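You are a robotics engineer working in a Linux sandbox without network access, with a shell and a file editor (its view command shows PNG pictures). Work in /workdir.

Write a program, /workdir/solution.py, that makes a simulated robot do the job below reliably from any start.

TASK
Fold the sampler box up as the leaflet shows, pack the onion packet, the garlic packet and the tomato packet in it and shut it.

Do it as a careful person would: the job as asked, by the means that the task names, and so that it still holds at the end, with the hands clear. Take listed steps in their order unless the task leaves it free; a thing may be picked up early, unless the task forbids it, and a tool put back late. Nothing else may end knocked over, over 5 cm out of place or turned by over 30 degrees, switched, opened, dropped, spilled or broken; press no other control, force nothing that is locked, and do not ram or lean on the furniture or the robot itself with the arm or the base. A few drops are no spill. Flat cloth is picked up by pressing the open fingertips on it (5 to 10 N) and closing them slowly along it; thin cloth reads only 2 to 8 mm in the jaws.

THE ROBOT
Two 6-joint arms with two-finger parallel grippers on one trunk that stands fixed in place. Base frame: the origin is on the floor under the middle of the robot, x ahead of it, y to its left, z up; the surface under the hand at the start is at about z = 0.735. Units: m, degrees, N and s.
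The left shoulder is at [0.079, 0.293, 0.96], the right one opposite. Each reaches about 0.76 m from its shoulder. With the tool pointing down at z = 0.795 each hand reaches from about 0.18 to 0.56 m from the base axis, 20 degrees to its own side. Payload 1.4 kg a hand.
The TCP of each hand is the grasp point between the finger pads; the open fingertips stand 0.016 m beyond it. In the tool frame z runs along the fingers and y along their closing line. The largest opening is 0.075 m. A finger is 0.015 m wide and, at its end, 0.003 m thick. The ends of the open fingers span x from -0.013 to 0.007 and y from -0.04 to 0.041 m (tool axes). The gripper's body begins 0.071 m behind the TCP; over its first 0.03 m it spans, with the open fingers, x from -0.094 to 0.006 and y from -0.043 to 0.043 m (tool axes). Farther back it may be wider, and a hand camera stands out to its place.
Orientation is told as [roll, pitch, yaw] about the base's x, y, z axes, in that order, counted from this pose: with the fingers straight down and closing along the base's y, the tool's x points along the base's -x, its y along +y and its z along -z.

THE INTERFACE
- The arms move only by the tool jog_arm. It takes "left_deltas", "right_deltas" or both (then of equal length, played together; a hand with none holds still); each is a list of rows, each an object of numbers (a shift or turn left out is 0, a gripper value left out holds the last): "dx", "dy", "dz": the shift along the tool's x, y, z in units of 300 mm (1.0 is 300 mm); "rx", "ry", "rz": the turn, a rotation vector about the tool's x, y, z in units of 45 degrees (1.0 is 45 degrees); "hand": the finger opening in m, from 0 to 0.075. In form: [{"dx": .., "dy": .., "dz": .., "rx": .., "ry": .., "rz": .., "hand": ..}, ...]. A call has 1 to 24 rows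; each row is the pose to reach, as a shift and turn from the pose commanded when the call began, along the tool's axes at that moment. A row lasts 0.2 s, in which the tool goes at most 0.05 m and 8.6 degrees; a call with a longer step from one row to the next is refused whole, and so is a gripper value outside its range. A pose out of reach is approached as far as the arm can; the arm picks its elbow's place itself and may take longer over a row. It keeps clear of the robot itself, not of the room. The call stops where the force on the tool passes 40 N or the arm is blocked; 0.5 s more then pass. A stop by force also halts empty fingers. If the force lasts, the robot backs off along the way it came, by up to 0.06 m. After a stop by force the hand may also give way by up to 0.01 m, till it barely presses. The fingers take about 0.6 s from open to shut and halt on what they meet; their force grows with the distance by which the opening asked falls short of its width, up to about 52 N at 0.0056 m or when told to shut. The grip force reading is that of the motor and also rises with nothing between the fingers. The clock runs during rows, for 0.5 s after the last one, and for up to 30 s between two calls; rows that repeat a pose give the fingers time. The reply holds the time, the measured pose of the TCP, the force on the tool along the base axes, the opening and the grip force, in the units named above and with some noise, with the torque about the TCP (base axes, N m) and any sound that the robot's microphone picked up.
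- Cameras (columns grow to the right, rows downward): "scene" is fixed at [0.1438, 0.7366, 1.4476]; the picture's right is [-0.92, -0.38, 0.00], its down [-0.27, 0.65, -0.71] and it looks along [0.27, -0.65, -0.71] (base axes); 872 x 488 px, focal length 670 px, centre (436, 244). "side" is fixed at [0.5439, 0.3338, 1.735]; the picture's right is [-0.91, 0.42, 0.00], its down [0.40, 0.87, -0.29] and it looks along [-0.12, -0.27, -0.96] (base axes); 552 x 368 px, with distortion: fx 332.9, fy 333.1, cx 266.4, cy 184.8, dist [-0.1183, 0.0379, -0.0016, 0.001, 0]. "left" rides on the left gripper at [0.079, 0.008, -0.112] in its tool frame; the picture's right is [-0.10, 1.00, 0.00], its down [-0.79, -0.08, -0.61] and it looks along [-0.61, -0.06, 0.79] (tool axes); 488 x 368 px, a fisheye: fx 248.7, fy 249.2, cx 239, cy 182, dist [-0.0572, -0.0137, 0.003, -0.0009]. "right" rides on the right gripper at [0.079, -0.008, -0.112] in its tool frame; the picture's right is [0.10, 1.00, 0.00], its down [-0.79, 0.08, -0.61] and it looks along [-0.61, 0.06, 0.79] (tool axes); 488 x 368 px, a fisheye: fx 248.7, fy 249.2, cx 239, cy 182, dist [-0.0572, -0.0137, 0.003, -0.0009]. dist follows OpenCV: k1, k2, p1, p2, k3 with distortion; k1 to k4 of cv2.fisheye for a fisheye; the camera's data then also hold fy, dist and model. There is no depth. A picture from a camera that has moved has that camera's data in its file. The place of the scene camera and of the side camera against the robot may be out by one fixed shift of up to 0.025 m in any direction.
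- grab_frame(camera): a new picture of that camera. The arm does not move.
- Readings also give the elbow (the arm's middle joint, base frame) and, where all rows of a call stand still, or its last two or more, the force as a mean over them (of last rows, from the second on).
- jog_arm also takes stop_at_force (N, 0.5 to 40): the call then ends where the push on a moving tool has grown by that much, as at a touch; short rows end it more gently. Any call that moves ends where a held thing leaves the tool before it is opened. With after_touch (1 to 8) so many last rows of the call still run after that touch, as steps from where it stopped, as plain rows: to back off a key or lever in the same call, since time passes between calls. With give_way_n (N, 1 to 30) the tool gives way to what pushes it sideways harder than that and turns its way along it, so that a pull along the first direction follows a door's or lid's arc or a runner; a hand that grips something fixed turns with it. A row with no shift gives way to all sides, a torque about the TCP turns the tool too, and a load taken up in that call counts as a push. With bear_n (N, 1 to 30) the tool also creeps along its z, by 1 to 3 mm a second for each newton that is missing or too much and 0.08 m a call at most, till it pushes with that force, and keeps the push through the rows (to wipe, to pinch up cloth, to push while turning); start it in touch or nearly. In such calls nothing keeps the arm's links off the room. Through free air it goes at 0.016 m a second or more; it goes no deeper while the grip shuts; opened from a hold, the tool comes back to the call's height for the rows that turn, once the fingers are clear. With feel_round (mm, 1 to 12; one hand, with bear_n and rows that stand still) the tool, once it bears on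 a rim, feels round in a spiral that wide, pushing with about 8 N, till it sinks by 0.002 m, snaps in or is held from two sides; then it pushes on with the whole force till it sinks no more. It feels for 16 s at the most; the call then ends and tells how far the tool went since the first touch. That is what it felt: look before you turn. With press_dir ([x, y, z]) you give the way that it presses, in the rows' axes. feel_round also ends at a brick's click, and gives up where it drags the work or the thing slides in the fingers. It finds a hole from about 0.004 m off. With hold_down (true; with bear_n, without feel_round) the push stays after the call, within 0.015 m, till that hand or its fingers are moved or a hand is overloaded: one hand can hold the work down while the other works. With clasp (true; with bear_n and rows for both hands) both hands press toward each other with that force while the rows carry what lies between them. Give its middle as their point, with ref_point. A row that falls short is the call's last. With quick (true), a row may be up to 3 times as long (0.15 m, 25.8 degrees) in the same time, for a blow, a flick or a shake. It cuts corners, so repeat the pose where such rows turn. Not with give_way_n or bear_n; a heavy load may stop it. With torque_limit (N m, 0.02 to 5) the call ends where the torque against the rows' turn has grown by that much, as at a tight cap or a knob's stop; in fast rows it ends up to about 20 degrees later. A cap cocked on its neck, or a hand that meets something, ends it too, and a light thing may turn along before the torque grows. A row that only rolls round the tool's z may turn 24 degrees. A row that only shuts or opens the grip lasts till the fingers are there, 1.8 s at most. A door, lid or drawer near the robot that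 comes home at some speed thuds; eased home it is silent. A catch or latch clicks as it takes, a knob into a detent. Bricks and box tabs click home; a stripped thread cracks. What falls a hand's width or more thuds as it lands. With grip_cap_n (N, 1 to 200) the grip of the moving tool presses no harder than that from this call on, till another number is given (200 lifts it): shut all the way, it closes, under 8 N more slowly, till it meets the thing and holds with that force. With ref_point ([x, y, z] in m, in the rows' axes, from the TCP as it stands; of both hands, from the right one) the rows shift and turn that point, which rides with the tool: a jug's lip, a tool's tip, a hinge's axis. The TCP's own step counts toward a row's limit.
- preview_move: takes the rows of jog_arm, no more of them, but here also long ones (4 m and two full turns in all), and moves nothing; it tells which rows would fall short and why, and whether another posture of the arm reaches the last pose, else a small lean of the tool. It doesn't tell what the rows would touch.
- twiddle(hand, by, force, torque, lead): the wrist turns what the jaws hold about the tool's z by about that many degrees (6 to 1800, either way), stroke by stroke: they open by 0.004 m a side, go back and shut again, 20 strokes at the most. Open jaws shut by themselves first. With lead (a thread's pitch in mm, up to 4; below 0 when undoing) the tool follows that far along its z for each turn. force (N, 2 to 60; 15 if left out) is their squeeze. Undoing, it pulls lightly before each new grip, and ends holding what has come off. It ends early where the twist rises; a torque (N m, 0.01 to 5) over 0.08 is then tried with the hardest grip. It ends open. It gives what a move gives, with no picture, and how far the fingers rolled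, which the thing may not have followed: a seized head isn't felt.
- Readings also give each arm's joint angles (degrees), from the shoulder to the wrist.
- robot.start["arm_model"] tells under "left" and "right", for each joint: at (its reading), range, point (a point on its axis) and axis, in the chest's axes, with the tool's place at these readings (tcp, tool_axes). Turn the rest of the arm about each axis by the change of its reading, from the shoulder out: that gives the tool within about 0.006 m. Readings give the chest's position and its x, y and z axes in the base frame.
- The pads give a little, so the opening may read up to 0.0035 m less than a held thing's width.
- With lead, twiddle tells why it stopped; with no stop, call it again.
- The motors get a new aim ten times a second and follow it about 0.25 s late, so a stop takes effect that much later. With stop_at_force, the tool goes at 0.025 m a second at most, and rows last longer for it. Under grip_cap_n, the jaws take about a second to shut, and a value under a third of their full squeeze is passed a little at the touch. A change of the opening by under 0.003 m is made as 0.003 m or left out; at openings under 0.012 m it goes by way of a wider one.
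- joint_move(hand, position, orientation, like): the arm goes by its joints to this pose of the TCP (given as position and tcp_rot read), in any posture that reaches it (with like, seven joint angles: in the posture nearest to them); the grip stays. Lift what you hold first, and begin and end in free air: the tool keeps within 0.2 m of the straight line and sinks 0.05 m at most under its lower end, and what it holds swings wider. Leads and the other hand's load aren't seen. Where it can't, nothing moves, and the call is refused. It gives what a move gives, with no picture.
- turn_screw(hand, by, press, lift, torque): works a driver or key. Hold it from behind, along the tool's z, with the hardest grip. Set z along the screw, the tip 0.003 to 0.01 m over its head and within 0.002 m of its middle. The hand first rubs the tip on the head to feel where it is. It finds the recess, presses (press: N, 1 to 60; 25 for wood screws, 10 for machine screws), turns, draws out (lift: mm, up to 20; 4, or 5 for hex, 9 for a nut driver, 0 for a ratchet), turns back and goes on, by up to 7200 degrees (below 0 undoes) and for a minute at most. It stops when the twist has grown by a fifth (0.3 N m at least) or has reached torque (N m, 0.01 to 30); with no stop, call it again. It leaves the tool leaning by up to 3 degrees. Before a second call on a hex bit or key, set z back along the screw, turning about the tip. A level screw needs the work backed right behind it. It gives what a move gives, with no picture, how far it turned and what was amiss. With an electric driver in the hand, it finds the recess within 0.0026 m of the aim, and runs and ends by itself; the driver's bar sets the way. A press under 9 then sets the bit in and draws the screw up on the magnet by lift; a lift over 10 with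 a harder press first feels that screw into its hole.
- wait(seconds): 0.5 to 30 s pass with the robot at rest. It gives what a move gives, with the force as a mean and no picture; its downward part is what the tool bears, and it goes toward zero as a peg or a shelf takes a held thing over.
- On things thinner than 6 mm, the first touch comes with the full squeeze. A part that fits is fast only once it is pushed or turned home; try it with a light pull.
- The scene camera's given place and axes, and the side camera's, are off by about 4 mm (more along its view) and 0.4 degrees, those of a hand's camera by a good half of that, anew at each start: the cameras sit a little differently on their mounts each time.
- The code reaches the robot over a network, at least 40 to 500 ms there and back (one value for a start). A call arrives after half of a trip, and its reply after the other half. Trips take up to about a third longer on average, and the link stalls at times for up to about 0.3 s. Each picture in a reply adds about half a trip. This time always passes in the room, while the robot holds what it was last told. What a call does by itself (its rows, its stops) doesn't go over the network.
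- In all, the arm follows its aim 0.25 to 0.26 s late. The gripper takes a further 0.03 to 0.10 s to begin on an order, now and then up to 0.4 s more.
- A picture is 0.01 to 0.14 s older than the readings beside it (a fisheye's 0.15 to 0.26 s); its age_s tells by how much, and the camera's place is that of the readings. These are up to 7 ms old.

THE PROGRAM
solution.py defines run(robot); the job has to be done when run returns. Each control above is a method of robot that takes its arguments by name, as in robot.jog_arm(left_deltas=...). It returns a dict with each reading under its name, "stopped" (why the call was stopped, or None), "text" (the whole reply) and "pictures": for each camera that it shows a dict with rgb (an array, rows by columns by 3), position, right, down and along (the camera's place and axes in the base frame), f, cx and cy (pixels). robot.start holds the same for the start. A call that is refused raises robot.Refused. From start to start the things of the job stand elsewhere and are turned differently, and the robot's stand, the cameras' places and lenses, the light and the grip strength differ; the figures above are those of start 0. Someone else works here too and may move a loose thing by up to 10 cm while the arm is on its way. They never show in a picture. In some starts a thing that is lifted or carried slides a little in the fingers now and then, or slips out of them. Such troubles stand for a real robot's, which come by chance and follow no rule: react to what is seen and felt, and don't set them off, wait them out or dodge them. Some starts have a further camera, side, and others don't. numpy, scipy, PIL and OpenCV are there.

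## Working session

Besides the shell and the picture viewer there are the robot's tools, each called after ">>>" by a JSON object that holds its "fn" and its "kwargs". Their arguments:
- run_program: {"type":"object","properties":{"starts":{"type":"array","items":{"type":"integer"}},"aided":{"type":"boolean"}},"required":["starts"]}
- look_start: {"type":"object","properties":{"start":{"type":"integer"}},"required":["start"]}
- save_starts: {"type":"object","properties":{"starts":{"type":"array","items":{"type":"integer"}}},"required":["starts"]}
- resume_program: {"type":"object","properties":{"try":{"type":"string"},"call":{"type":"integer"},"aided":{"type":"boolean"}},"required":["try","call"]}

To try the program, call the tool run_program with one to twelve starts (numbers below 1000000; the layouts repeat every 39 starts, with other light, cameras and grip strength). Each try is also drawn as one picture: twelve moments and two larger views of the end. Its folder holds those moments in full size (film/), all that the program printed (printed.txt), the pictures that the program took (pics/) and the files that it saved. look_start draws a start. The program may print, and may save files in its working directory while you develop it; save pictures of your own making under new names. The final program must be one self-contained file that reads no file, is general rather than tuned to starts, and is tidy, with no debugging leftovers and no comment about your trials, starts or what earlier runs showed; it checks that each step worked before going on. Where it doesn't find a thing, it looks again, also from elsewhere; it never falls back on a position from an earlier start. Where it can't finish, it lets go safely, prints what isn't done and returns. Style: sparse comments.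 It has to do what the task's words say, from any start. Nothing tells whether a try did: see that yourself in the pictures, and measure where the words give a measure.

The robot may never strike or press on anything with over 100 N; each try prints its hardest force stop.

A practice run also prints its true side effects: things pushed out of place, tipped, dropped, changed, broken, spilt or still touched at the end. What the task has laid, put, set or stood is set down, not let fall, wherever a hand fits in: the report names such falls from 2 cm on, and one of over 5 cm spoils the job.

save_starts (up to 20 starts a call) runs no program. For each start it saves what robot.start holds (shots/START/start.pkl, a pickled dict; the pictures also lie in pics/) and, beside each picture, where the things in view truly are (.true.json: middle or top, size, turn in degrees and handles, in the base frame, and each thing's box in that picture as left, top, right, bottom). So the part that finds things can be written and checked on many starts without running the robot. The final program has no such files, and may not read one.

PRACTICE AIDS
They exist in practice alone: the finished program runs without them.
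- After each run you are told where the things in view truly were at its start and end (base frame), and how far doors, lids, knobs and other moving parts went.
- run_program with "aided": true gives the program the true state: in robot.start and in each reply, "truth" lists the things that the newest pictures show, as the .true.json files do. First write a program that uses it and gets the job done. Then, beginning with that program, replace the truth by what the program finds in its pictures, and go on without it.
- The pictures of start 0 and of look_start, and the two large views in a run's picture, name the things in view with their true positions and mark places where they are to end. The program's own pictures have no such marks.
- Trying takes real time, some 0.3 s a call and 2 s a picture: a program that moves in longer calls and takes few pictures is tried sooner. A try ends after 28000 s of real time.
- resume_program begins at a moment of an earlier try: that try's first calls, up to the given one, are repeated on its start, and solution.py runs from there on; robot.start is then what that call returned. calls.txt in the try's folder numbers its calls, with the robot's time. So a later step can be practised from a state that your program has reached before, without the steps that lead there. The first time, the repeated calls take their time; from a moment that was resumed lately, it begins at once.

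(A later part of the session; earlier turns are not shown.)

```bash
cd /workdir/dev && cat c_reach.py c_table.py d_moves.py
```

```text
# ---------------------------------------------------------------- reach and clearance

WRIST = mm(-43.7, 0, -166.5)
BODY = np.array([(-18, 22, -88, 28), (-18, -22, -88, 28), (-70, 22, -88, 30), (-70, -22, -88, 30), (-44, 0, -118, 36),
                 (-44, 0, -160, 38), (8, 0, -128, 16), (34, 0, -126, 15), (58, 0, -124, 15), (85, 0, -122, 23)]) / 1000
ARM_RADII = np.array([45, 45, 50, 42, 42, 42, 47, 45, 44]) / 1000
STAND_FRONT, STAND_TOP = 0.162, 0.9


@lru_cache(maxsize=256)
def skin(jaw, finger=0):
    """Points on one finger (1 or -1, by its side in y) or on both, in tool axes."""
    z = np.r_[16:-14:-2.0, -14:-67:-4.0]
    back, thick = np.interp(z, [-60, -42, 16], [-94, -55, -6]), np.interp(z, [-65, -15, 16], [25, 8, 3])
    return np.vstack([np.c_[7 + (back - 7) * u, s * (500 * jaw + thick * v), z]
                      for s in ([finger] if finger else [-1, 1]) for u, v in ((0, 0), (0, 1), (0.5, 1), (1, 1), (1, 0))]) / 1000


def balls(jaw):
    """The hand as spheres: centres in tool axes, and radii."""
    finger = np.array([(0, 2, 8, 9), (-8, 3, -9, 16), (-19, 7, -33, 24), (-16, 12, -58, 24), (-58, 12, -56, 27)]) / 1000
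    return np.vstack([BODY, finger + [0, jaw / 2, 0, 0], finger * [1, -1, 1, 1] - [0, jaw / 2, 0, 0]])


def posture(arm, T):
    """Closed-form joint angles for tool poses T[..., 4, 4], the degrees to spare, and sphere centres along the arm."""
    side = 1 if arm.name == 'right' else -1
    X, Z, W = T[..., :3, 0], T[..., :3, 2], T[..., :3, 3] + T[..., :3, :3] @ WRIST
    foot = np.array([*arm.points[0, :2], arm.points[1, 2]])
    azimuth = np.arctan2(W[..., 1] - foot[1], W[..., 0] - foot[0])
    u = np.stack([np.cos(azimuth), np.sin(azimuth), 0 * azimuth], -1)

    def towards(angle):
        return u * np.sin(angle)[..., None] + EZ * np.cos(angle)[..., None]
    pitch = np.arctan2((Z * u).sum(-1), Z[..., 2]) % (2 * np.pi)
    swing = np.arccos(np.clip(side * (Z * np.cross(EZ, u)).sum(-1), -1, 1))
    n = towards(pitch - np.pi / 2)
    roll = side * np.arctan2(-(np.cross(n, X) * Z).sum(-1), -(n * X).sum(-1))
    S, K = foot + 0.02 * u, W - 0.0739 * towards(pitch)
    r, h = ((K - S) * u).sum(-1), (K - S)[..., 2]
    a, b = 0.264, 0.2522
    cos = (r * r + h * h - a * a - b * b) / (2 * a * b)
    bend = np.arccos(np.clip(cos, -1, 1))
    lift = np.arctan2(r, h) - np.arctan2(b * np.sin(bend), a + b * np.cos(bend))
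    elbow = bend + np.radians(13.76)
    q = np.stack([side * azimuth, lift, elbow, pitch - lift - elbow, swing, roll], -1)
    spare = np.degrees(np.minimum(q - arm.limits[:, 0], arm.limits[:, 1] - q).min(-1))
    spare = np.minimum(spare, np.degrees(bend) - 22 - 100 * np.maximum(cos - 1, 0))
    spare = np.minimum(spare, 68 - np.abs(np.degrees(swing) - 90))
    E = S + a * towards(lift)
    chain = [S + (E - S) * k / 3 for k in (1, 2, 3)] + [E + (K - E) * k / 4 for k in (1, 2, 3, 4)] + [W, W + 0.05 * n]
    return q, spare, np.stack(chain, -2)


def limb(arm, T, jaw):
    """Degrees to spare, and spheres (x, y, z, radius) that cover the arm and its hand, for poses T[..., 4, 4]."""
    _, spare, chain = posture(arm, T)
    hand = balls(jaw)
    centres = np.concatenate([chain, carry(T, hand[:, :3])], -2)
    radii = np.broadcast_to(np.r_[ARM_RADII, hand[:, 3]], centres.shape[:-1])
    stand = (np.maximum(centres[..., 0] - STAND_FRONT, centres[..., 2] - STAND_TOP) - radii)[..., 6:].min(-1)
    return np.minimum(spare, 4 + 800 * stand), np.concatenate([centres, radii[..., None]], -1)


def exerting(arm, T, wrench, jaw):
    """What it costs an arm to exert wrenches at poses T[..., 4, 4], and its spheres as they stand and as commanded."""
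    q, (spare, spheres) = posture(arm, T)[0], limb(arm, T, jaw)
    yielding, share = arm.bearable(q, wrench)
    left, asked = limb(arm, arm.fk(q + yielding), jaw)
    cramped = np.maximum(0.3 - np.linalg.norm(T[..., :2, 3] - arm.points[0, :2], axis=-1), 0) * np.linalg.norm(wrench, axis=-1) / 2
    cost = np.maximum(1 - spare / 25, 0) ** 2 + 2 * (1 - share) + cramped ** 2
    return np.where((spare > 4) & (left > 3), cost, np.inf), np.stack([spheres, asked], -3)


def apart(A, B):
    """Least distance between two sets of spheres."""
    a, b = A[..., :3], B[..., :3]
    square = (a * a).sum(-1)[..., :, None] + (b * b).sum(-1)[..., None, :] - 2 * a @ np.swapaxes(b, -1, -2)
    return (np.sqrt(np.maximum(square, 0)) - A[..., :, None, 3] - B[..., None, :, 3]).min((-1, -2))


def off_card(box, P, radii=0, skip=()):
    """Least distance of points P[..., n, 3] from the box's panels."""
    best = np.full(P.shape[:-2], 1.0)
    for name in NAMES:
        if name not in skip:
            F = box.frames[name]
            local = (P - F[:3, 3]) @ F[:3, :3]
            d = np.hypot(np.maximum(PANELS[name].outside(local), 0), local[..., 2]) - HALF - radii
            best = np.minimum(best, d.min(-1))
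    return best


def hand_off_card(box, T, jaw, skip=(), touch=()):
    """Clearance of a hand from the card. The fingers may meet the panels in `touch`, nothing counts against `skip`."""
    fingers = off_card(box, carry(T, skin(jaw)), 0.001, (*skip, *touch))
    return np.minimum(fingers, off_card(box, carry(T, BODY[:, :3]), BODY[:, 3], skip))


class Table:
    """What else stands on the table: distances from anything at all, and from anything tall."""

    def __init__(self, edge, low, tall):
        self.edge = edge
        self.room, self.headroom = (cv2.distanceTransform(np.uint8(~m), cv2.DIST_L2, 5) * Plan.CELL for m in (low | tall, tall))

    @staticmethod
    def at(grid, P):
        i, j = np.moveaxis(np.clip(Plan.cells(P).round().astype(int), 0, np.array(grid.shape) - 1), -1, 0)
        return grid[i, j]

    def hindrance(self, T, spheres, jaw):
        """inf for strokes T[n, k] in which a finger would miss the table or meet a thing on it, or the arm would."""
        tips = carry(T, np.array([fingertip(jaw, 1), fingertip(jaw, -1)]))
        bad = (tips[..., 2] < TABLE + 0.003) & (tips[..., 0] < self.edge + 0.015)
        bad |= (tips[..., 2] < TABLE + 0.035) & (self.at(self.room, tips) < 0.012)
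        body = spheres[..., 9:19, :]
        height = body[..., 2] - body[..., 3] - TABLE
        low = (height < 0.012) | ((height < 0.04) & (self.at(self.room, body) < body[..., 3] + 0.005))
        return np.where(bad.any((1, 2)) | low.any((1, 2)) | (self.overhead(spheres).min(1) < 0), np.inf, 0)

    def overhead(self, spheres):
        return (self.at(self.headroom, spheres) - spheres[..., 3] + 0.15 * (spheres[..., 2] - TABLE) - 0.01).min(-1)

    def clearance(self, box, places):
        """How much room the box would have at each of the places."""
        G, home = planar(places), box.home
        rim, floor = carry(G, home.cloud()[::3]), carry(G, PANELS['floor'].V)
        return np.minimum(np.minimum(self.at(self.room, rim), rim[..., 0] - 0.12).min(-1), floor[..., 0].min(-1) - self.edge + 0.03)


# ---------------------------------------------------------------- strokes
# A stroke is a list of Legs. It is laid out for a box at the origin, and begins and ends in free air.

class Leg(list):
    """Ways that are run in one go. `rest`: seconds to stay after them; `finds`: the range in which the opening must
    then lie; `firm`: press harder, by up to that many newtons, until the hand is down."""

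    def __init__(self, ways, rest=0, finds=None, firm=0, **options):
        super().__init__(ways)
        self.rest, self.finds, self.firm, self.options = rest, finds, firm, options


def leaning(frame, yaw, out=0, side=0):
    """Tool axes for fingers that point down a frame's z, with the hand leaning toward its y and its x."""
    turn = np.radians(yaw)
    return frame[:3, :3] @ axes([-np.tan(np.radians(side)), -np.tan(np.radians(out)), -1], [np.cos(turn), np.sin(turn), 0])


def tipped(R, point, local=TIP):
    return pose(R, point - R @ local)


def standing(R, point, jaw=0.0):
    """Tool pose with the fingertips over a point and the lowest of them at its height."""
    T = tipped(R, point)
    return shifted(T, EZ * (point[2] - carry(T, skin(jaw))[..., 2].min(-1))[..., None])


def touching(R, point, direction, jaw=0.0, finger=0):
    """Tool pose at which a fingertip, or both, coming along a direction meet a point."""
    tips = skin(jaw, finger)[skin(jaw, finger)[:, 2] > 0.01] @ R.T
    weights = np.exp((tips @ direction - (tips @ direction).max()) / 0.0005)
    return pose(R, point - weights @ tips / weights.sum())


def fingertip(jaw, finger):
    return TIP + EY * finger * jaw / 2


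class Nip:
    """One fingertip stands on the card behind a crease while the other finger draws the panel up toward it."""

    def __init__(self, box, name, R, spot, stand):
        self.box, self.name, self.R, self.stand = box, name, R, stand
        self.C = box.crease(name)
        self.finger, self.foot = -int(np.sign(R[:, 1] @ self.C[:3, 1])), carry(self.C, [spot, -stand, HALF])

    def way(self, jaw, lean, angle, down, inward=0, lift=0, **more):
        jaw = round(min(jaw, 0.075), 4)
        tip = fingertip(jaw, self.finger)
        T = tipped(rot(self.C[:3, 0], lean) @ self.R, self.foot, tip)
        T[2, 3] += self.foot[2] - carry(T, skin(jaw, self.finger))[:, 2].min()
        force = -down * EZ - inward * self.C[:3, 1]
        return Way(T, jaw, force, self.box.bent({self.name: angle}), tip, torque=self.C[:3, 0] * lift * jaw, **more)

    def stroke(self, lean, lift, legs):
        angle, last, tip = self.box.angles[self.name], legs[-1][-1], fingertip(0.075, self.finger)
        touch = self.way(0.075, lean, angle, 3, 0, 0.4 * lift, speed=0.015)
        opened = Way(tipped(last.T[:3, :3], carry(last.T, last.at), tip), 0.075, -6 * EZ, last.box, tip)
        return [Leg([touch.free(0.014 * EZ)], speed=0.1), Leg([touch, self.way(0.075, lean, angle, 14, 0, 1.5 * lift)], speed=0.08), *legs,
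                Leg([opened, touch.but(torque=0, speed=None), touch.free(0.014 * EZ)], speed=0.1, turn=50, squeeze=200)]


def break_crease(box, name, R, spot):
    """A lying panel is caught by its edge, and rises as the hand leans over."""
    depth, long = PANELS[name].depth, name in ('lid flap', 'inner wall')
    nip, ways = Nip(box, name, R, spot, 0.066 - depth), []
    catch = [nip.way(0.066, -2.6, 0, 14, 2, -5, order=0.057), nip.way(0.066, -2.6, 0, 22, 5, -4, order=0.054)]
    for angle, share in ((5, 0.6), (15, 1), (25, 0.8), (35, 0.3), (43, 0.1)):
        x, z = nip.stand + depth * np.cos(np.radians(angle)), depth * np.sin(np.radians(angle)) - 2 * HALF
        ways.append(nip.way(np.hypot(x, z), np.degrees(np.arctan2(z, x)), angle, 21 - angle / 12, 5, share * (7 if long else 4.5), order=0.054))
    return nip.stroke(-2.3, -3.3, [Leg(catch, squeeze=15 if long else 12, closing=0.015), Leg(ways, turn=18)])


def fold_over(box, name, R, spot, top):
    """The pad gets behind a raised panel, and the closing jaws lay it over unless its edge would jam on the pad."""
    depth, rest, long = PANELS[name].depth, np.radians(box.angles[name]), name in ('lid flap', 'inner wall')
    first = np.interp(box.angles[name], [35, 80], [-0.04, 0.25])
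    stand = min(0.05, (0.069 - depth * np.cos(rest - first)) / np.cos(first))
    last = np.arcsin(min(0.66, 0.62 * depth / stand))
    nip, grasp, ways = Nip(box, name, R, spot, stand), depth * np.sin(rest - first) - stand * np.sin(first), []
    for lean in np.linspace(first, last, 5):
        across = np.arcsin(min(0.9, (grasp + stand * np.sin(lean)) / depth))
        jaw = stand * np.cos(lean) + depth * np.cos(across)
        ways.append(nip.way(jaw, np.degrees(lean), np.degrees(lean + across), 18, 2.5, 1, order=jaw - 0.006))
    legs = [Leg(ways, speed=0.05, turn=20, squeeze=11 if long else 8, closing=0.03)]
    if across > 0.93:
        angle = np.radians(top)
        jaw = (HALF + stand * np.sin(angle) + 0.0035 * np.cos(angle)) / np.sin(angle - last) - 0.001
        final = nip.way(jaw, np.degrees(last), top, 17, 2.5) if stand > 0.8 * depth else ways[-1].but(order=jaw)
        legs.append(Leg([final], rest=3, squeeze=16 if long else 12, closing=0.03))
    return nip.stroke(np.degrees(first), -1.0 * (first < 0), legs)


def nips(stroke, box, name, *more):
    C = box.crease(name)
    return [((side / 40) ** 2 + abs(spot) * 3, stroke(box, name, leaning(C, yaw, 0, side), spot, *more))
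            for yaw in (0, 180) for side in (0, -12, 12, -24, 24) for spot in ((0,) if 'wing' in name else (0, -0.02, 0.02))]


def grasp(box, name, point, tilt, flip):
    """Tool pose that has a panel between the pads at a point of the blank, the fingers tilted off the panel's way down."""
    panel = PANELS[name]
    down = -(PANELS[panel.parent] if 'ear' in name else panel).out
    along = rot(EZ, tilt) @ down
    return box.frames[name] @ pose(axes(along, flip * np.cross(EZ, along)), mm(*point, 0))


def leading(ways, jaws, squeeze, back=(), **options):
    """Take a panel at the first Way, lead it through the others and then through `back`, and let go."""
    def gripping(ways):
        return [way.but(jaw=0.003, order=0) for way in ways]
    first, last = ways[0].free().but(jaw=jaws[0]), [*ways, *back][-1].free().but(jaw=jaws[1])
    return [Leg([first.free(0.04 * EZ)], speed=0.1), Leg([first]), Leg(gripping([first]), 1, (0.001, 0.014), squeeze=squeeze),
            Leg(gripping(ways[1:]), 1 if back else 0, **options), *([Leg(gripping(back))] if back else []),
            Leg([last, last, last.free(0.035 * EZ)], speed=0.1, squeeze=200)]


def twist_ear(box, name, radius, tilts, flip, top):
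    side, s, f = PANELS[name].parent, np.sign(PANELS[name].hinge[0]), PANELS[name].out[1]
    ways, states = [], np.linspace((87, box.angles[name], tilts[0]), (87, top, tilts[1]), 9)
    states[0, 0] = max(box.angles[side], 76)
    for lean, angle, tilt in states:
        bent = box.bent({side: lean, name: angle})
        ways.append(Way(grasp(bent, name, (s * 129, f * (65.7 + radius)), s * f * tilt, flip), box=bent))
    ways[0].box = box
    return leading(ways, (0.036, 0.022), 15, [w for w in ways[::-1] if w.box.angles[name] > 0.6 * top - 5])


def push_ear(box, name, R, top):
    """Closed fingers lead an ear round its crease, and back again until it is at rest."""
    side, s, f = PANELS[name].parent, np.sign(PANELS[name].hinge[0]), PANELS[name].out[1]
    finger = (skin(0) - TIP) @ R.T
    finger = finger[finger[:, 2] < 0.024]
    middle = finger[finger[:, 2] > 0.018].mean(0) * [1, 1, 0]

    def way(angle, off=0.0):
        bent = box.bent({side: np.interp(angle, [0, 60, 120], [max(box.angles[side], 80), 88, 87]), name: angle})
        F = bent.frames[name]
        point, n = carry(F, mm(s * 130, f * 101, -1.5)), unit(-F[:3, 2] * [1, 1, 0])
        point[2] = TABLE + 0.024
        return Way(tipped(R, point - middle + n * (off - ((finger - middle) @ n).min())), box=bent)
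    rest = box.angles[name]
    start, end = way(rest, 0.012), way(0.6 * top - 5, 0.008)
    return [Leg([start.free(0.035 * EZ)], speed=0.1), Leg([start]), Leg([way(a) for a in np.linspace(rest, top, 9)], 1, speed=0.05),
            Leg([way(a) for a in np.linspace(top, 0.6 * top - 5, 4)[1:-1]] + [end, end.free(0.035 * EZ)], speed=0.08)]


def lift_front(box, spot, tilt, flip, upright):
    """The raised inner wall is gripped and carried along until the front wall stands."""
    def way(front, slope, push):
        bent = box.bent({'front wall': front, 'wall top': slope - front, 'inner wall': 0})
        T, F = grasp(bent, 'inner wall', (spot, -155), tilt, flip), bent.frames['front wall']
        return Way(T, force=F[:3, 2] * push, box=bent, at=carry(inv(T) @ F, mm(spot, -116, 0)))
    start = box.angles['front wall']
    ways = [way(front, np.interp(front, [start, start + 20], [max(box.slope('inner wall'), 70), upright]), 5 * (front > start))
            for front in np.linspace(start, 90, 8)]
    return leading(ways, (0.04, 0.035), 25, [way(50, upright - 15, 0)], speed=0.05)


def roll_front(box, spot, side, yaw):
    """One finger pushes the inner wall up, over and down; then the jaws close on both walls."""
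    C = box.crease('front wall')
    finger = -int(np.sign(leaning(C, yaw)[:, 1] @ C[:3, 1]))

    def way(front, top, inner, radius, lean, jaw=None, inward=0, down=0, off=0, **more):
        bent = box.bent({'front wall': front, 'wall top': top, 'inner wall': inner})
        point = carry(bent.frames['inner wall'], mm(spot, -123 - radius, -1.5 - off))
        jaw = round(point[1] + 0.0705, 4) if jaw is None else jaw
        R, tip = rot(C[:3, 0], -lean) @ leaning(C, yaw, 0, side), fingertip(jaw, finger)
        return Way(tipped(R, point, tip), jaw, inward * EY - down * EZ, bent, tip, **more)
    front, top = box.angles['front wall'], box.slope('inner wall') - box.angles['front wall']
    start = way(front, top, 0, 20, 20, 0.05, off=16)
    up = [way(front, top, 0, 20, 20, 0.05), way(62, top + 8, 2, 22, 18, 0.05, 1), way(80, max(top + 12, 50), 5, 24, 14, 0.05, 1.5, 1),
          way(88, 62, 6, 27, 10, 0.05, 1.5, 3), way(89, 75, 9, 29, 7, 0.05, 1.5, 5)]
    over = [way(89, 92, 10, 30, 5, 0.05, 1, 7), way(89, 95, 22, 30, 3, 0.045, 0, 8), way(89, 95, 36, 31, 0, 0.045, -2, 9)]
    down = [way(89, 96, 52, 35, 0, 0.04, -4, 8), way(89, 96, 60, 43, 0, 0.034, -4, 8)]
    shut, clear = way(90, 90, 90, 39, 0, order=0), way(90, 90, 90, 33, 0, 0.03, off=10)
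    return [Leg([start.free(0.04 * EZ)], speed=0.1), Leg([start]), Leg(up, speed=0.04), Leg(over, firm=4, speed=0.04),
            Leg(down, firm=4, speed=0.04), Leg([way(90, 96, 60, 43, 0, None, -1, 1, order=0)], 1, speed=0.03, squeeze=12, closing=0.03),
            Leg([shut], 0.5, speed=0.03, squeeze=24), Leg([shut], 1, (0.004, 0.013), squeeze=38),
            Leg([shut.but(force=-14 * EZ), shut], squeeze=12), Leg([clear, clear, clear.free(0.045 * EZ)], speed=0.1, squeeze=200)]


def press(box, R, point, force):
    way = Way(standing(R, point + TABLE * EZ), box=box)
    return [Leg([way.free(0.015 * EZ)], speed=0.1), Leg([way.but(force=-3 * EZ, speed=0.015)]), Leg([way.but(force=-force * EZ)], 0.5),
            Leg([way, way.free(0.02 * EZ)])]


def lift_lid(box, name, top, tilts, flip):
    """The lid is lifted by a wing, and the back wall with it."""
    s, ways = np.sign(PANELS[name].hinge[0]), []
    for angle, tilt in np.linspace((box.angles['back wall'], tilts[0]), (top, tilts[1]), 10):
        bent = box.bent({'back wall': angle})
        ways.append(Way(grasp(bent, name, (s * 120, 193), s * tilt, flip), force=2 * bent.frames['lid'][:3, 2], box=bent))
    return leading(ways, (0.04, 0.035), 15, [w.free() for w in ways[::-1] if w.box.angles['back wall'] > 0.55 * top - 9])


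def behind_lid(box, R, spot, back, lid, push=0.0, off=0.0, jaw=0.0, **more):
    """The foremost finger bears on the lid from behind: on its far edge, and farther down its face as it leans over."""
    bent, finger = box.bent({'back wall': back, 'lid': lid}), -int(np.sign(R[1, 1])) if jaw else 0
    F, P, tip = bent.frames['lid'], skin(jaw, finger) @ R.T, fingertip(jaw, finger)
    if back + lid > 80:
        point = carry(F, mm(spot, np.interp(back + lid, [105, 145], [209, 175]), -1.5) - off * EZ)
        return Way(touching(R, point, F[:3, 2], jaw, finger), jaw, push * F[:3, 2], bent, tip, **more)
    edge = carry(F, mm(spot, 244, -1.5))
    T = tipped(R, edge, tip)
    T[1:3, 3] = edge[1] + off - P[P[:, 2] < P[:, 2].min() + 0.035, 1].min(), max(edge[2] - 0.035, TABLE + 0.01) - P[:, 2].min()
    return Way(T, jaw, -push * EY, bent, tip, **more)


def push_back(box, R, spot):
    """Closed fingers push the lid on until the back wall stands."""
    back, lid = box.angles['back wall'], box.angles['lid']
    start, end = behind_lid(box, R, spot, back, lid, off=0.012), behind_lid(box, R, spot, 42, 5, off=0.012)
    return [Leg([start.free(0.045 * EZ)], speed=0.1), Leg([start]),
            Leg([behind_lid(box, R, spot, b, l, 2) for b, l in np.linspace((back, lid), (90, 16), 7)], 1.5, speed=0.05),
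            Leg([behind_lid(box, R, spot, b, 8) for b in (80, 66, 52)] + [end, end.free(0.045 * EZ)])]


def taking(yaw, tilt):
    """Tool pose on a packet, in axes at the middle of its underside with x across it."""
    return standing(rot(EX, tilt) @ leaning(np.eye(4), yaw), mm(0, 0, 10), 0.052)


def lay_packet(box, grip, yaw, slot):
    """The outer packets go down on the floor; the middle one as far as the fingers can follow it between them."""
    def way(x, z):
        return Way(pose(rot(EZ, yaw), mm(x, 8, 3 + z) + TABLE * EZ) @ grip, 0.052, box=box, order=0)
    entry, depth = 0.85 * slot, -2 if abs(slot) > 30 else 5
    loose = way(slot, depth + 2).but(jaw=0.056, order=None)
    return [Leg([way(entry, 58)], speed=0.08), Leg([way(entry, 25)]), Leg([way(slot, 14), way(slot, depth)], speed=0.03),
            Leg([loose, loose, loose.free(0.048 * EZ)], speed=0.04)]


def shut_lid(box, spot, side, yaw, tuck):
    """One hand lays the lid over, its other finger behind the back wall, and presses it down.
    The second hand backs the box at first, and then pushes the flap's edge in over the front wall."""
    def way(back, lid, push, aid=None, jaw=0.075, off=0.0):
        R = leaning(np.eye(4), yaw, np.interp(back + lid, [100, 150, 180], [20, 38, 24]), side)
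        way = behind_lid(box.bent({'lid flap': 95} if lid > 63 else {}), R, spot, back, lid, push, off, jaw, aid=aid)
        return way.but(force=way.force - 0.6 * aid[2] * EY) if aid else way
    back, lid = box.angles['back wall'], box.angles['lid']
    start, inside, away = way(back, lid, 0, off=0.016), (tuck - 60, 55, 5), (-100, 70, 0)
    over = [way(b, l, 1.5) for b, l in np.linspace((back, lid), (88, max(lid, 2)), 4)] + [way(88, l, 2.5) for l in (12, 24, 36, 46) if l > lid]
    last = way(90, 90, 0, away)
    return [Leg([start.free(0.05 * EZ)], speed=0.1), Leg([start]), Leg(over, speed=0.05), Leg([way(88, 55, 3), way(88, 61, 3)], firm=3, speed=0.04),
            Leg([way(88, 63, 2.5, (-102, 48, 0)), way(88, 67, 2.5, (-98, 62, 0), 0.063)]),
            Leg([way(86, 69, push, aid, 0.063) for push, aid in ((2.5, (-82, 63, 0)), (3, (-71, 58, 2)), (3.5, inside))], 0.5, speed=0.025),
            Leg([way(86, 74, 4, inside, 0.063), way(86, 79, 5, inside, 0.063)], speed=0.02),
            Leg([way(87, 82, 6, (-66, 57, 0), 0.063), way(87, 86, 6, away)], speed=0.03),
            Leg([way(88, 92, 9, away)], speed=0.03), Leg([way(90, 90, 18, away)], 2),
            Leg([last, last.but(T=shifted(last.T, mm(0, 20, 35)))], speed=0.03)]
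```

```bash
cd /workdir/dev && cat e_plan.py f_crew.py
```

```text
# ---------------------------------------------------------------- choosing strokes and places

def other(hand):
    return HANDS[1 - HANDS.index(hand)]


HOLD_AXES = [(0.0, leaning(np.eye(4), yaw)) for yaw in range(0, 360, 45)]
HOLD_AXES += [((lean / 75) ** 2, rot(EZ, way) @ leaning(np.eye(4), yaw, lean))
              for lean in (18, 35) for way in range(0, 360, 45) for yaw in range(0, 360, 45)]


class Holds:
    """Poses at which the second hand may pin the card down with a force, or else stand in the way of the box."""

    def __init__(self, poses, costs, down):
        self.poses, self.costs, self.down = np.array(poses), np.array(costs), down

    def cleared(self, states):
        flat, hand = [n for n in NAMES if all(abs(b.angles.get(m, 0)) < 4 for b in states for m in lineage(n))], balls(0)
        clear = np.min([off_card(box, carry(self.poses, hand[:, :3]), hand[:, 3], flat + ([] if self.down else STANDING)) for box in states], 0)
        tips = carry(self.poses, TIP)
        keep = (clear > 0.003) & ((np.min([PANELS[n].outside(tips) for n in flat], 0) < -0.008) | (not self.down))
        return Holds(self.poses[keep], (self.costs + np.maximum(1 - clear / 0.02, 0) ** 2 / 3)[keep], self.down)

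    def beside(self, hold, way):
        """What the second hand does at a Way of the first: it stays, or stands more upright at the Way's (y, z, push)."""
        if way.aid is None:
            return Way(hold, 0, -self.down * EZ - way.force * [0.4, 0.4, 0])
        y, z, push = way.aid
        return Way(touching(rot(EX, -20) @ hold[:3, :3], mm(1000 * carry(hold, TIP)[0], y, z) + TABLE * EZ, EY), 0, push * EY)


def pins(xs, ys, down):
    R = np.array([R for _, R in HOLD_AXES])
    return Holds(np.concatenate([standing(R, mm(x, y, 3) + TABLE * EZ) for x in xs for y in ys]),
                 [cost for cost, _ in HOLD_AXES] * len(xs) * len(ys), down)


def backstops():
    poses, costs = [], []
    for x, yaw, lean, side in itertools.product((-25, 0, 25), range(0, 360, 45), (6, 14), (-24, -12, 0, 12, 24)):
        R = leaning(np.eye(4), yaw, -lean, side)
        P = carry(touching(R, np.zeros(3), EY), skin(0))
        if P[P[:, 2] < 0.056, 1].max() < 0.009 and P[(P[:, 2] > 0.015) & (P[:, 2] < 0.025), 1].max() > -0.0025:
            poses.append(touching(rot(EX, 20) @ R, mm(x, -72.5, 36) + TABLE * EZ, EY))
            costs.append((side / 60) ** 2 + abs(x) / 200)
    return Holds(poses, costs, 0)


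class Task:
    """Strokes that would each do one step, and the ways in which the other hand may hold the box meanwhile."""

    def __init__(self, touch, strokes, holds=None, hands=HANDS):
        self.name, self.hands, self.strokes, costs, keys = touch[0], hands, [], [], []
        for cost, legs in strokes:
            ways = [way for leg in legs for way in leg]
            clear = min(hand_off_card(w.box, w.T, w.jaw, touch=touch) for w in ways[1::2])
            if clear > 0.002:
                self.strokes.append(legs)
                costs.append(cost + 0.6 * max(1 - clear / 0.012, 0) ** 2)
                work = [way for leg in legs[2:-1] for way in leg]
                far = max(work, key=lambda w: gap(ways[1].T, w.T)[1] / 300 + gap(ways[1].T, w.T)[0])
                keys.append([ways[0].free(0.045 * EZ), ways[-1].free(0.035 * EZ), ways[1], work[len(work) // 4],
                             work[len(work) // 2], far, max(work, key=lambda w: np.linalg.norm(w.force))])
        self.costs, self.rated, self.pairs = np.array(costs), {}, {}
        self.T, self.wrench = (np.array([[getattr(w, k) for w in ways] for ways in keys]) for k in ('T', 'wrench'))
        if keys:
            self.aided = max((w for w in ways if w.aid), key=lambda w: w.aid[0], default=None)
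            self.jaw, self.holds = keys[0][2].jaw, holds and holds.cleared([w.box for w in keys[0][2:6]])

    def pair_costs(self, i):
        """What each hold costs beside one stroke, by the distance between the two hands."""
        if i not in self.pairs:
            def spheres(T, jaw):
                return np.concatenate([carry(T, balls(jaw)[:, :3]), np.broadcast_to(balls(jaw)[:, 3:], T.shape[:-2] + (20, 1))], -1)
            between = apart(spheres(self.holds.poses, 0), spheres(self.T[i], self.jaw).reshape(-1, 4))
            self.pairs[i] = np.where(between > 0.02, self.holds.costs + np.maximum(1 - between / 0.06, 0) ** 2, np.inf)
        return self.pairs[i]

    def options(self, crew, place, limit=2.5):
        """For the box at a place: (cost, hand, stroke's number, hold) for the best few strokes, cheapest first."""
        G, found = planar(place), []
        for hand in self.hands if self.strokes else ():
            arm, T = crew.arms[hand], G @ self.T
            near = np.flatnonzero(posture(arm, T)[1].min(1) > 4)
            if not len(near):
                continue
            wrench = (self.wrench[near].reshape(-1, 3) @ G[:3, :3].T).reshape(len(near), -1, 6)
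            costs, spheres = exerting(arm, T[near], wrench, self.jaw)
            costs = costs.max(1) + self.costs[near] + crew.table.hindrance(T[near], spheres[:, :, 0], self.jaw)
            ranks = [k for k in np.argsort(costs)[:6] if costs[k] < limit]
            helper, holds = crew.arms[other(hand)], self.holds
            if not holds:
                parked = limb(helper, crew.parks[helper.name], 0.075)[1]
                found += [(costs[k], hand, near[k], None) for k in ranks if apart(spheres[k], parked).min() > 0.02]
            elif ranks and len(holds.poses):
                H = G @ holds.poses
                spare = np.minimum(posture(helper, H)[1], posture(helper, shifted(H, 0.06 * EZ))[1])
                reach = np.where(spare > 4, np.maximum(1 - spare / 25, 0) ** 2, np.inf)
                for k in ranks:
                    rough = reach + self.pair_costs(near[k])
                    few = np.argsort(rough)[:90:2]
                    few = few[rough[few] + costs[k] < min([limit] + [f[0] + 0.3 for f in found])]
                    if not len(few):
                        continue
                    effort, pinning = exerting(helper, H[few], np.r_[-1.15 * holds.down * EZ, 0, 0, 0], 0)
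                    between = apart(pinning, np.swapaxes(spheres[k], 0, 1).reshape(2, -1, 4)).min(1)
                    between = np.minimum(between, apart(limb(helper, shifted(H[few], 0.06 * EZ), 0)[1], spheres[k, :2, 0].reshape(-1, 4)))
                    if self.aided:
                        more, aiding = exerting(helper, G @ [holds.beside(holds.poses[j], self.aided).T for j in few], np.zeros(6), 0)
                        effort, between = np.maximum(effort, more), np.minimum(between, apart(aiding[:, 0], spheres[k, :, 0].reshape(-1, 4)))
                    total = costs[k] + effort + holds.costs[few] + np.maximum(1 - between / 0.06, 0) ** 2
                    total += crew.table.hindrance(H[few, None], pinning[:, :1], 0) + np.where(between > 0.02, 0, np.inf)
                    found += [(total[j], hand, near[k], holds.poses[few[j]]) for j in np.argsort(total)[:2] if total[j] < limit]
        return sorted(found, key=lambda f: f[0])

    def cost(self, crew, place):
        key = tuple(np.round(place, 3))
        if key not in self.rated:
            self.rated[key] = min([f[0] for f in self.options(crew, place)], default=9)
        return self.rated[key]


def nip_task(box, name, top):
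    box, touch = box.home, [name, PANELS[name].parent]
    if name == 'inner wall':
        box, touch = box.bent({'wall top': 0, name: box.slope(name) - box.angles['front wall']}), touch + ['front wall']
    return Task(touch, nips(break_crease, box.bent({name: 0}), name) if box.angles[name] < 4.5 else nips(fold_over, box, name, top))


def ear_task(box, name, top):
    rest, radius, strokes = box.angles[name], 1000 * PANELS[name].depth - 11, []
    if rest < 30:
        for end, a, b, flip in itertools.product((148, 125, 90) if 'back' in name else (125, 90), (-10, 20), (-10, 12, 30), (1, -1)):
            cost = (a / 70) ** 2 + (b / 80) ** 2 + abs(a - b) / 200 + max(125 - end, 0) / 60
            strokes.append((cost, twist_ear(box.home, name, radius, (a, b), flip, end)))
    else:
        strokes = [((lean / 45) ** 2, push_ear(box.home, name, rot(EZ, way) @ leaning(np.eye(4), yaw, lean), top))
                   for lean, way in [(0, 0)] + [(18, way) for way in range(0, 360, 90)] for yaw in range(0, 360, 45)]
    return Task([name], strokes, pins((-60, 0, 60), (-140, -95, -35, 35, 95, 150, 215), 14))


def lift_task(box):
    strokes = [((tilt / 60) ** 2 + abs(spot) / 300 + (100 - upright) / 80, lift_front(box.home, spot, tilt, flip, upright))
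               for spot, tilt, flip, upright in itertools.product((-40, 0, 40), (-25, 0, 25), (1, -1), (85, 100))]
    return Task(['inner wall', 'wall top'], strokes, pins((-45, 0, 45), (-15, 12), 20))


def roll_task(box):
    strokes = [((side / 40) ** 2 + abs(spot) / 300, roll_front(box.home, spot, side, yaw))
               for spot in (-15, 0, 15) for side in (-15, 0, 15) for yaw in (0, 180)]
    return Task([*FRONT, 'floor'], strokes, pins((-60, -30, 0, 30, 60), (15, 40), 18))


def click_task(box):
    return Task(FRONT, [((lean / 40) ** 2 + (side / 40) ** 2 + abs(x) / 300, press(box.home, leaning(np.eye(4), yaw, lean, side), mm(x, -64.5, 50), 25))
                        for x, yaw, lean, side in itertools.product((-30, 0, 30), (90, 270), (0, 15, -15), (0, 15, -15))])


def back_task(box):
    holds = pins((-55, -20, 20, 55), (-15, 10, 35), 16)
    if box.slope('lid') > 12:
        return Task(['lid', 'lid flap'], [((lean / 50) ** 2 + (side / 40) ** 2 + abs(x) / 300, push_back(box.home, leaning(np.eye(4), yaw, lean, side), x))
                                          for x, yaw, lean, side in itertools.product((-30, 0, 30), (0, 180, 225, 270, 315), (5, 20), (0, 15, -15))], holds)
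    strokes = [((75 - top) / 100 + (top + b - a) / 400, lift_lid(box.home, side + ' lid wing', top, (a, top + b), flip))
               for top, side, a, b, flip in itertools.product((75, 54), SIDES, (-25, -5, 15), (-45, -30, -15), (1, -1)) if top + b > a]
    return Task(['left lid wing', 'right lid wing'], strokes, holds)


def pack_tasks(crew, packet, slot):
    """For each good grip on a packet, the task of laying it in the box."""
    tasks = []
    for (hand, arm), yaw, tilt in itertools.product(crew.arms.items(), (90, 270), (0, 14, -14, 28, -28)):
        grip = taking(yaw, tilt)
        T = np.array([shifted(packet @ grip, z * EZ) for z in (0, 0.09)])
        cost = exerting(arm, T, np.zeros(6), 0.075)[0].max() + (tilt / 40) ** 2
        if cost < 1.8 and hand_off_card(crew.box, T[0], 0.075) > 0:
            strokes = [(cost / 2, lay_packet(crew.box.home, grip, turn, slot)) for turn in (0, 180)]
            tasks.append(Task(['floor', 'left side', 'right side'], strokes, hands=[hand]))
            tasks[-1].grip = grip
    return tasks


def shut_task(box, tuck):
    strokes = [((side / 40) ** 2 + abs(x) / 300, shut_lid(box.home, x, side, yaw, tuck))
               for x, yaw, side in itertools.product((-25, 0, 25), (0, 180), (0, 14, -14, 28, -28))]
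    return Task(['lid', 'lid flap', 'back wall'], strokes, backstops())


def slide_task(box, route):
    """Grip a raised side and lead the box along a row of places."""
    G, strokes = inv(planar(box.place)), []
    for side, s in SIDES.items():
        name = side + ' side'
        if box.angles[name] > 55:
            boxes = [Box(G @ Box.lying(*place).T, {**box.angles, name: max(86, box.angles[name])}) for place in route]
            for y, tilt, flip in itertools.product((-25, 0, 25), (-25, 0, 25), (1, -1)):
                ways = [Way(grasp(b, name, (s * 129, y), tilt, flip), box=b) for b in boxes]
                strokes.append(((tilt / 70) ** 2 + abs(y) / 300, leading(ways, (0.044, 0.04), 25, speed=0.05, turn=20)))
    return Task(['left side', 'right side'], strokes)


PLACES = np.mgrid[0.31:0.54:0.035, -0.1:0.37:0.045, -180:180:18].reshape(3, -1).T


def shift_to(place, targets):
    step = targets - place
    step[..., 2] = wrap(step[..., 2])
    return step


def route_to(table, box, target):
    """Places along which the box gets to a target without meeting anything, or None."""
    share = np.linspace(0, 1, 9)[:, None]
    least = min(0.018, table.clearance(box, box.place)) - 0.003
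    for bow in ((0, 0), (0, 0.04), (-0.03, 0.04), (0.03, 0.04), (0, 0.09), (-0.04, 0.09), (0.04, 0.09), (0, 0.14)):
        route = box.place + share * shift_to(box.place, target) + np.sin(np.pi * share) * [*bow, 0]
        if table.clearance(box, route).min() >= least:
            return route


def stations(crew, tasks, later=()):
    """Places for the box at which at least one of the tasks goes well, the best for all of them first."""
    places = PLACES[crew.table.clearance(crew.box, PLACES) > 0.022]
    step = shift_to(crew.box.place, places)
    effort, found = np.hypot(step[:, 0], step[:, 1]) + (step[:, 2] / 130) ** 2, []
    for i in np.argsort(effort):
        if found and effort[i] > min(found)[0] - 0.45 * len(tasks) - 0.1 * len(later):
            break
        costs = np.array([task.cost(crew, places[i]) for task in tasks])
        if costs.min() < 1.8:
            total = effort[i] + np.minimum(costs, 1.4).sum() + max(costs.min() - 0.7, 0) * 2
            if not found or total < min(found)[0]:
                total += 0.35 * sum(min(task.cost(crew, places[i]), 1.4) for task in later)
            else:
                total += 0.49 * len(later)
            found.append((total, i))
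    return [places[i] for _, i in sorted(found)]


# ---------------------------------------------------------------- getting about

def facing(arm, point):
    """Axes over a point with y toward the arm's foot and z up."""
    y = unit(np.r_[arm.points[0, :2] - point[:2], 0])
    return pose(np.column_stack([np.cross(y, EZ), y, EZ]), point)


class Crew:
    """Both hands at the table: where things are, and how the arms get about between them."""

    def __init__(self, robot):
        self.rig = Rig(robot)
        self.arms = self.rig.arms
        self.box = self.table = self.laden = None
        self.extra = np.zeros(3)
        self.parks = {h: pose(rot(EZ, s * 5) @ DOWN, (0.3, s * 0.33, TABLE + 0.24)) for h, s in zip(HANDS, (1, -1))}

    def room_for(self, hand, T, jaw):
        """Clearance of a hand in free air, from the table's things and from the card."""
        spare, spheres = limb(self.arms[hand], T, jaw)
        low = np.minimum((spheres[..., 9:, :] @ [0, 0, 1, -1]).min(-1) - TABLE - 0.03, (spare - 3) / 800)
        if self.table:
            low = np.minimum(low, self.table.overhead(spheres))
        if hand == self.laden:
            low = np.minimum(low, off_card(self.box, carry(T, mm(0, 0, 16)[None]), 0.06))
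        return low if self.box is None else np.minimum(low, hand_off_card(self.box, T, jaw) - 0.008)

    def travel(self, speed=0.25, **goals):
        """Bring hands to Ways in free air, round each other and over the card."""
        stations, jaws = [], []
        for h, arm in self.arms.items():
            way = goals.get(h) or Way(arm.goal, arm.jaw)
            via = [shifted(T, 0.09 * EZ) for T in (arm.goal, way.T)] + [self.parks[h]]
            q, spare, _ = posture(arm, np.array(via))
            end = arm.reaching(way.T, posture(arm, way.T)[0]) if h in goals else arm.q_goal
            stations.append([arm.q_goal, end] + [v - arm.offset for v in q[spare > 0]])
            jaws.append(max(arm.opening, way.jaw))
        legs = {}

        def leg(k, i, j):
            if (k, i, j) not in legs:
                arm = self.arms[HANDS[k]]
                T = np.array([arm.fk(q + arm.offset) for q in np.linspace(stations[k][i], stations[k][j], 14)])
                room = self.room_for(HANDS[k], T, jaws[k])
                legs[k, i, j] = limb(arm, T, jaws[k])[1], room.min() >= min(0, room[0], room[-1]) - 0.002
            return legs[k, i, j]
        queue, done = [(0, [(0, 0)])], set()
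        while queue:
            cost, route = heapq.heappop(queue)
            if route[-1] in done:
                continue
            if len(route) > 1:
                (A, free_a), (B, free_b) = (leg(k, route[-2][k], route[-1][k]) for k in (0, 1))
                between = apart(A, B)
                if not (free_a and free_b and between.min() >= min(0.03, between[0], between[-1]) - 0.003):
                    continue
            if route[-1] == (1, 1):
                break
            done.add(route[-1])
            for node in np.ndindex(len(stations[0]), len(stations[1])):
                length = [np.abs(stations[k][node[k]] - stations[k][route[-1][k]]).max() for k in (0, 1)]
                heapq.heappush(queue, (cost + 0.1 + max(length) + 0.2 * sum(length), route + [node]))
        else:
            raise Trouble('no clear way for the arms')
        steps = {h: [] for h in HANDS}
        for arm in self.arms.values():
            arm.lag = LAG.copy()
        for a, b in zip(route, route[1:]):
            span = max(np.abs((stations[k][b[k]] - stations[k][a[k]]) * [0.5, 0.5, 0.4, 0.3, 0.3, 0.3]).max() for k in (0, 1))
            s = np.linspace(0, 1, int(span / speed * 7) + 3)[1:]
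            for k, h in enumerate(HANDS):
                jaw = goals[h].grip if h in goals else self.arms[h].jaw
                steps[h] += [(stations[k][a[k]] + (stations[k][b[k]] - stations[k][a[k]]) * u, jaw, np.zeros(6))
                             for u in s + 0.6 * s * (1 - s) * (2 * s - 1)]
        self.rig.follow(steps)

    def viewpoint(self, hand, point, roll=0, height=0.17, lean=(0, 0), avoid=None):
        """A pose in easy reach from which a hand's camera has the point well in its picture."""
        arm = self.arms[hand]
        frame = facing(arm, point)
        options = []
        for back in np.arange(0, 0.4, 0.02):
            for out in (0, 12, 24):
                R = leaning(frame, 90 + roll, lean[0] + out, lean[1])
                T = pose(R, point + height * EZ + (back + 0.3 * height - 0.03) * frame[:3, 1])
                options.append((back + out / 300, T))
        T = np.array([T for _, T in options])
        spare, spheres = limb(arm, T, 0.075)
        score = np.minimum(spare, 12) / 20 - [c for c, _ in options] + 10 * np.minimum(self.room_for(hand, T, 0.075), 0)
        if avoid is not None:
            score += 20 * np.minimum(apart(spheres, avoid) - 0.05, 0)
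        return Way(T[score.argmax()], 0.075)

    def survey(self):
        """Find the blank, and take from views of it how the arms and cameras truly stand."""
        rig = self.rig
        for h, arm in self.arms.items():
            rig.jump(h, shifted(arm.tool, 0.01 * EZ))
        near = [rig.picture(h) for h in HANDS]
        self.travel(**{h: Way(self.parks[h], 0.075) for h in HANDS})
        cams = [rig.picture(c) for c in rig.cameras]
        box, score = locate(near + cams, Box.lying(0.4, 0.1, 0), range(-180, 180, 6), 0.6)
        self.box = box
        middle = carry(box.T, mm(0, 50, 0))
        for h in HANDS:
            for roll, height, lean in ((0, 0.2, (0, 0)), (70, 0.13, (5, 15)), (-70, 0.13, (5, -15)), (0, 0.11, (20, 0))):
                park = self.parks[other(h)]
                view = self.viewpoint(h, middle, roll, height, lean, limb(self.arms[other(h)], park, 0.075)[1])
                self.travel(**{h: view, other(h): Way(park, 0.075)})
                cams.append(rig.picture(h))
        box, _ = fit(cams, box, reaches=(24, 16, 10, 6, 4, 3, 2, 2), sway=(0.0015, 0.005), arms=list(self.arms.values()))
        rig.places = {c: cam.T for c, cam in zip(rig.cameras, cams)}
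        self.box = box
        return cams

    def look(self, loose=(), hands=HANDS):
        cams = [self.rig.picture(c) for c in (*hands, 'scene')]
        self.box, agree = fit(cams, self.box, loose, reaches=(16, 10, 6, 4, 3, 2))
        return cams

    def approach(self, task):
        """Bring the hands over the start of the best stroke, and aim it by a last look."""
        tried = 0
        for _ in range(6):
            place = self.box.place
            options = task.options(self, place, 4)[tried:]
            if not options:
                break
            _, hand, i, hold = options[0]
            G, first = planar(place), task.strokes[i][0][0]
            helper = Way(self.parks[other(hand)], 0.075) if hold is None else Way(shifted(G @ hold, 0.06 * EZ))
            self.travel(**{hand: first.moved(G).free(0.045 * EZ), other(hand): helper})
            self.look(hands=[hand])
            d, a = gap(G, planar(self.box.place))
            if d + a / 300 > 0.02:
                continue
            G, paths = planar(self.box.place), []
            for leg in task.strokes[i]:
                paths.append({hand: [way.moved(G) for way in leg]})
                if hold is not None:
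                    paths[-1][other(hand)] = [task.holds.beside(hold, way).moved(G) for way in leg]
            whole = {h: [way for path in paths for way in path[h]] for h in paths[0]}
            if self.rig.allowed(**{h: ways[::len(ways) // 25 + 1] for h, ways in whole.items()}):
                return hand, task.strokes[i], paths
            tried += 1
        raise Trouble('no way to get at the %s' % task.name)

    def perform(self, task):
        hand, legs, paths = self.approach(task)
        self.rig.move(**legs[0].options, **{h: [ways[0] if h == hand else ways[0].free(0.012 * EZ)] for h, ways in paths[0].items()})
        for h, (way,) in paths[0].items():
            self.arms[h].learn()
            if h != hand:
                self.rig.move(0.08, **{h: [way.but(force=0.2 * way.force, speed=0.015), way]})
        for leg, path in zip(legs[1:], paths[1:]):
            self.run(hand, leg, path)
        self.rig.move(0.12, **{h: [ways[-1].free(z * EZ) for z in ((0.015, 0.035) if h == hand else (0, 0.06))] for h, ways in paths[-1].items()})
        return hand

    def run(self, hand, leg, path):
        arm, last = self.arms[hand], path[hand][-1]
        self.extra = self.extra * (1 if leg.firm else 0)
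        self.rig.move(**{'speed': 0.06, **leg.options, **path, hand: [w.but(force=w.force + self.extra) for w in path[hand]]})
        for _ in range(4 if leg.firm else 0):
            short = (carry(last.T, last.at) - carry(arm.tool, last.at))[2]
            if short > -0.003:
                break
            self.extra = np.clip(self.extra + 190 * short * EZ, -leg.firm, leg.firm)
            self.rig.move(0.04, **{hand: [last.but(force=last.force + self.extra)]})
        if leg.rest:
            self.rig.rest(leg.rest)
        if leg.finds and not leg.finds[0] < arm.opening < leg.finds[1]:
            raise Trouble('the %s hand missed its grip' % hand)

    def recover(self):
        """Open both hands, draw them off whatever they touch, and make sure of their commanded poses."""
        for h, arm in self.arms.items():
            for step in range(5):
                low = arm.tool[2, 3] < TABLE + 0.13
                with contextlib.suppress(Trouble):
                    if low and step == 0 and 0.0015 < arm.opening < 0.07:
                        self.rig.move(0.08, squeeze=200, **{h: [Way(arm.tool, min(arm.opening + 0.02 + 0.05 * (arm.opening > 0.014), 0.075))] * 2})
                    elif low and step:
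                        self.rig.move(0.08, **{h: [Way(arm.tool, arm.jaw).back(0.04)]})
        for _ in range(3):
            with contextlib.suppress(Trouble):
                self.travel(**{h: Way(self.parks[h], 0.075) for h in HANDS})
                break
        for h, arm in self.arms.items():
            if not arm.synced:
                self.rig.jump(h, shifted(arm.tool, 0.01 * EZ))

    def slide(self, target):
        """Bring the box to a place, or a part of the way there; tells whether there was a way."""
        route = route_to(self.table, self.box, target)
        for count in (9, 6, 4) if route is not None else ():
            task = slide_task(self.box, route[:count])
            if task.options(self, self.box.place):
                hand = self.perform(task)
                self.box = Box.lying(*route[count - 1], self.box.angles)
                self.look(hands=[hand])
                return count
        return 0

    def prepare(self, tasks, later=()):
        """The task that goes best, after the box has been brought to where one goes well."""
        for good in (0.9, 1.3, 1.8, 2.5):
            best = min(tasks, key=lambda task: task.cost(self, self.box.place))
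            if best.cost(self, self.box.place) < good:
                break
            for target in stations(self, tasks, later)[:12]:
                if np.abs(shift_to(self.box.place, target) * [1, 1, 0.003]).max() > 0.012 and self.slide(target):
                    break
        return best
```

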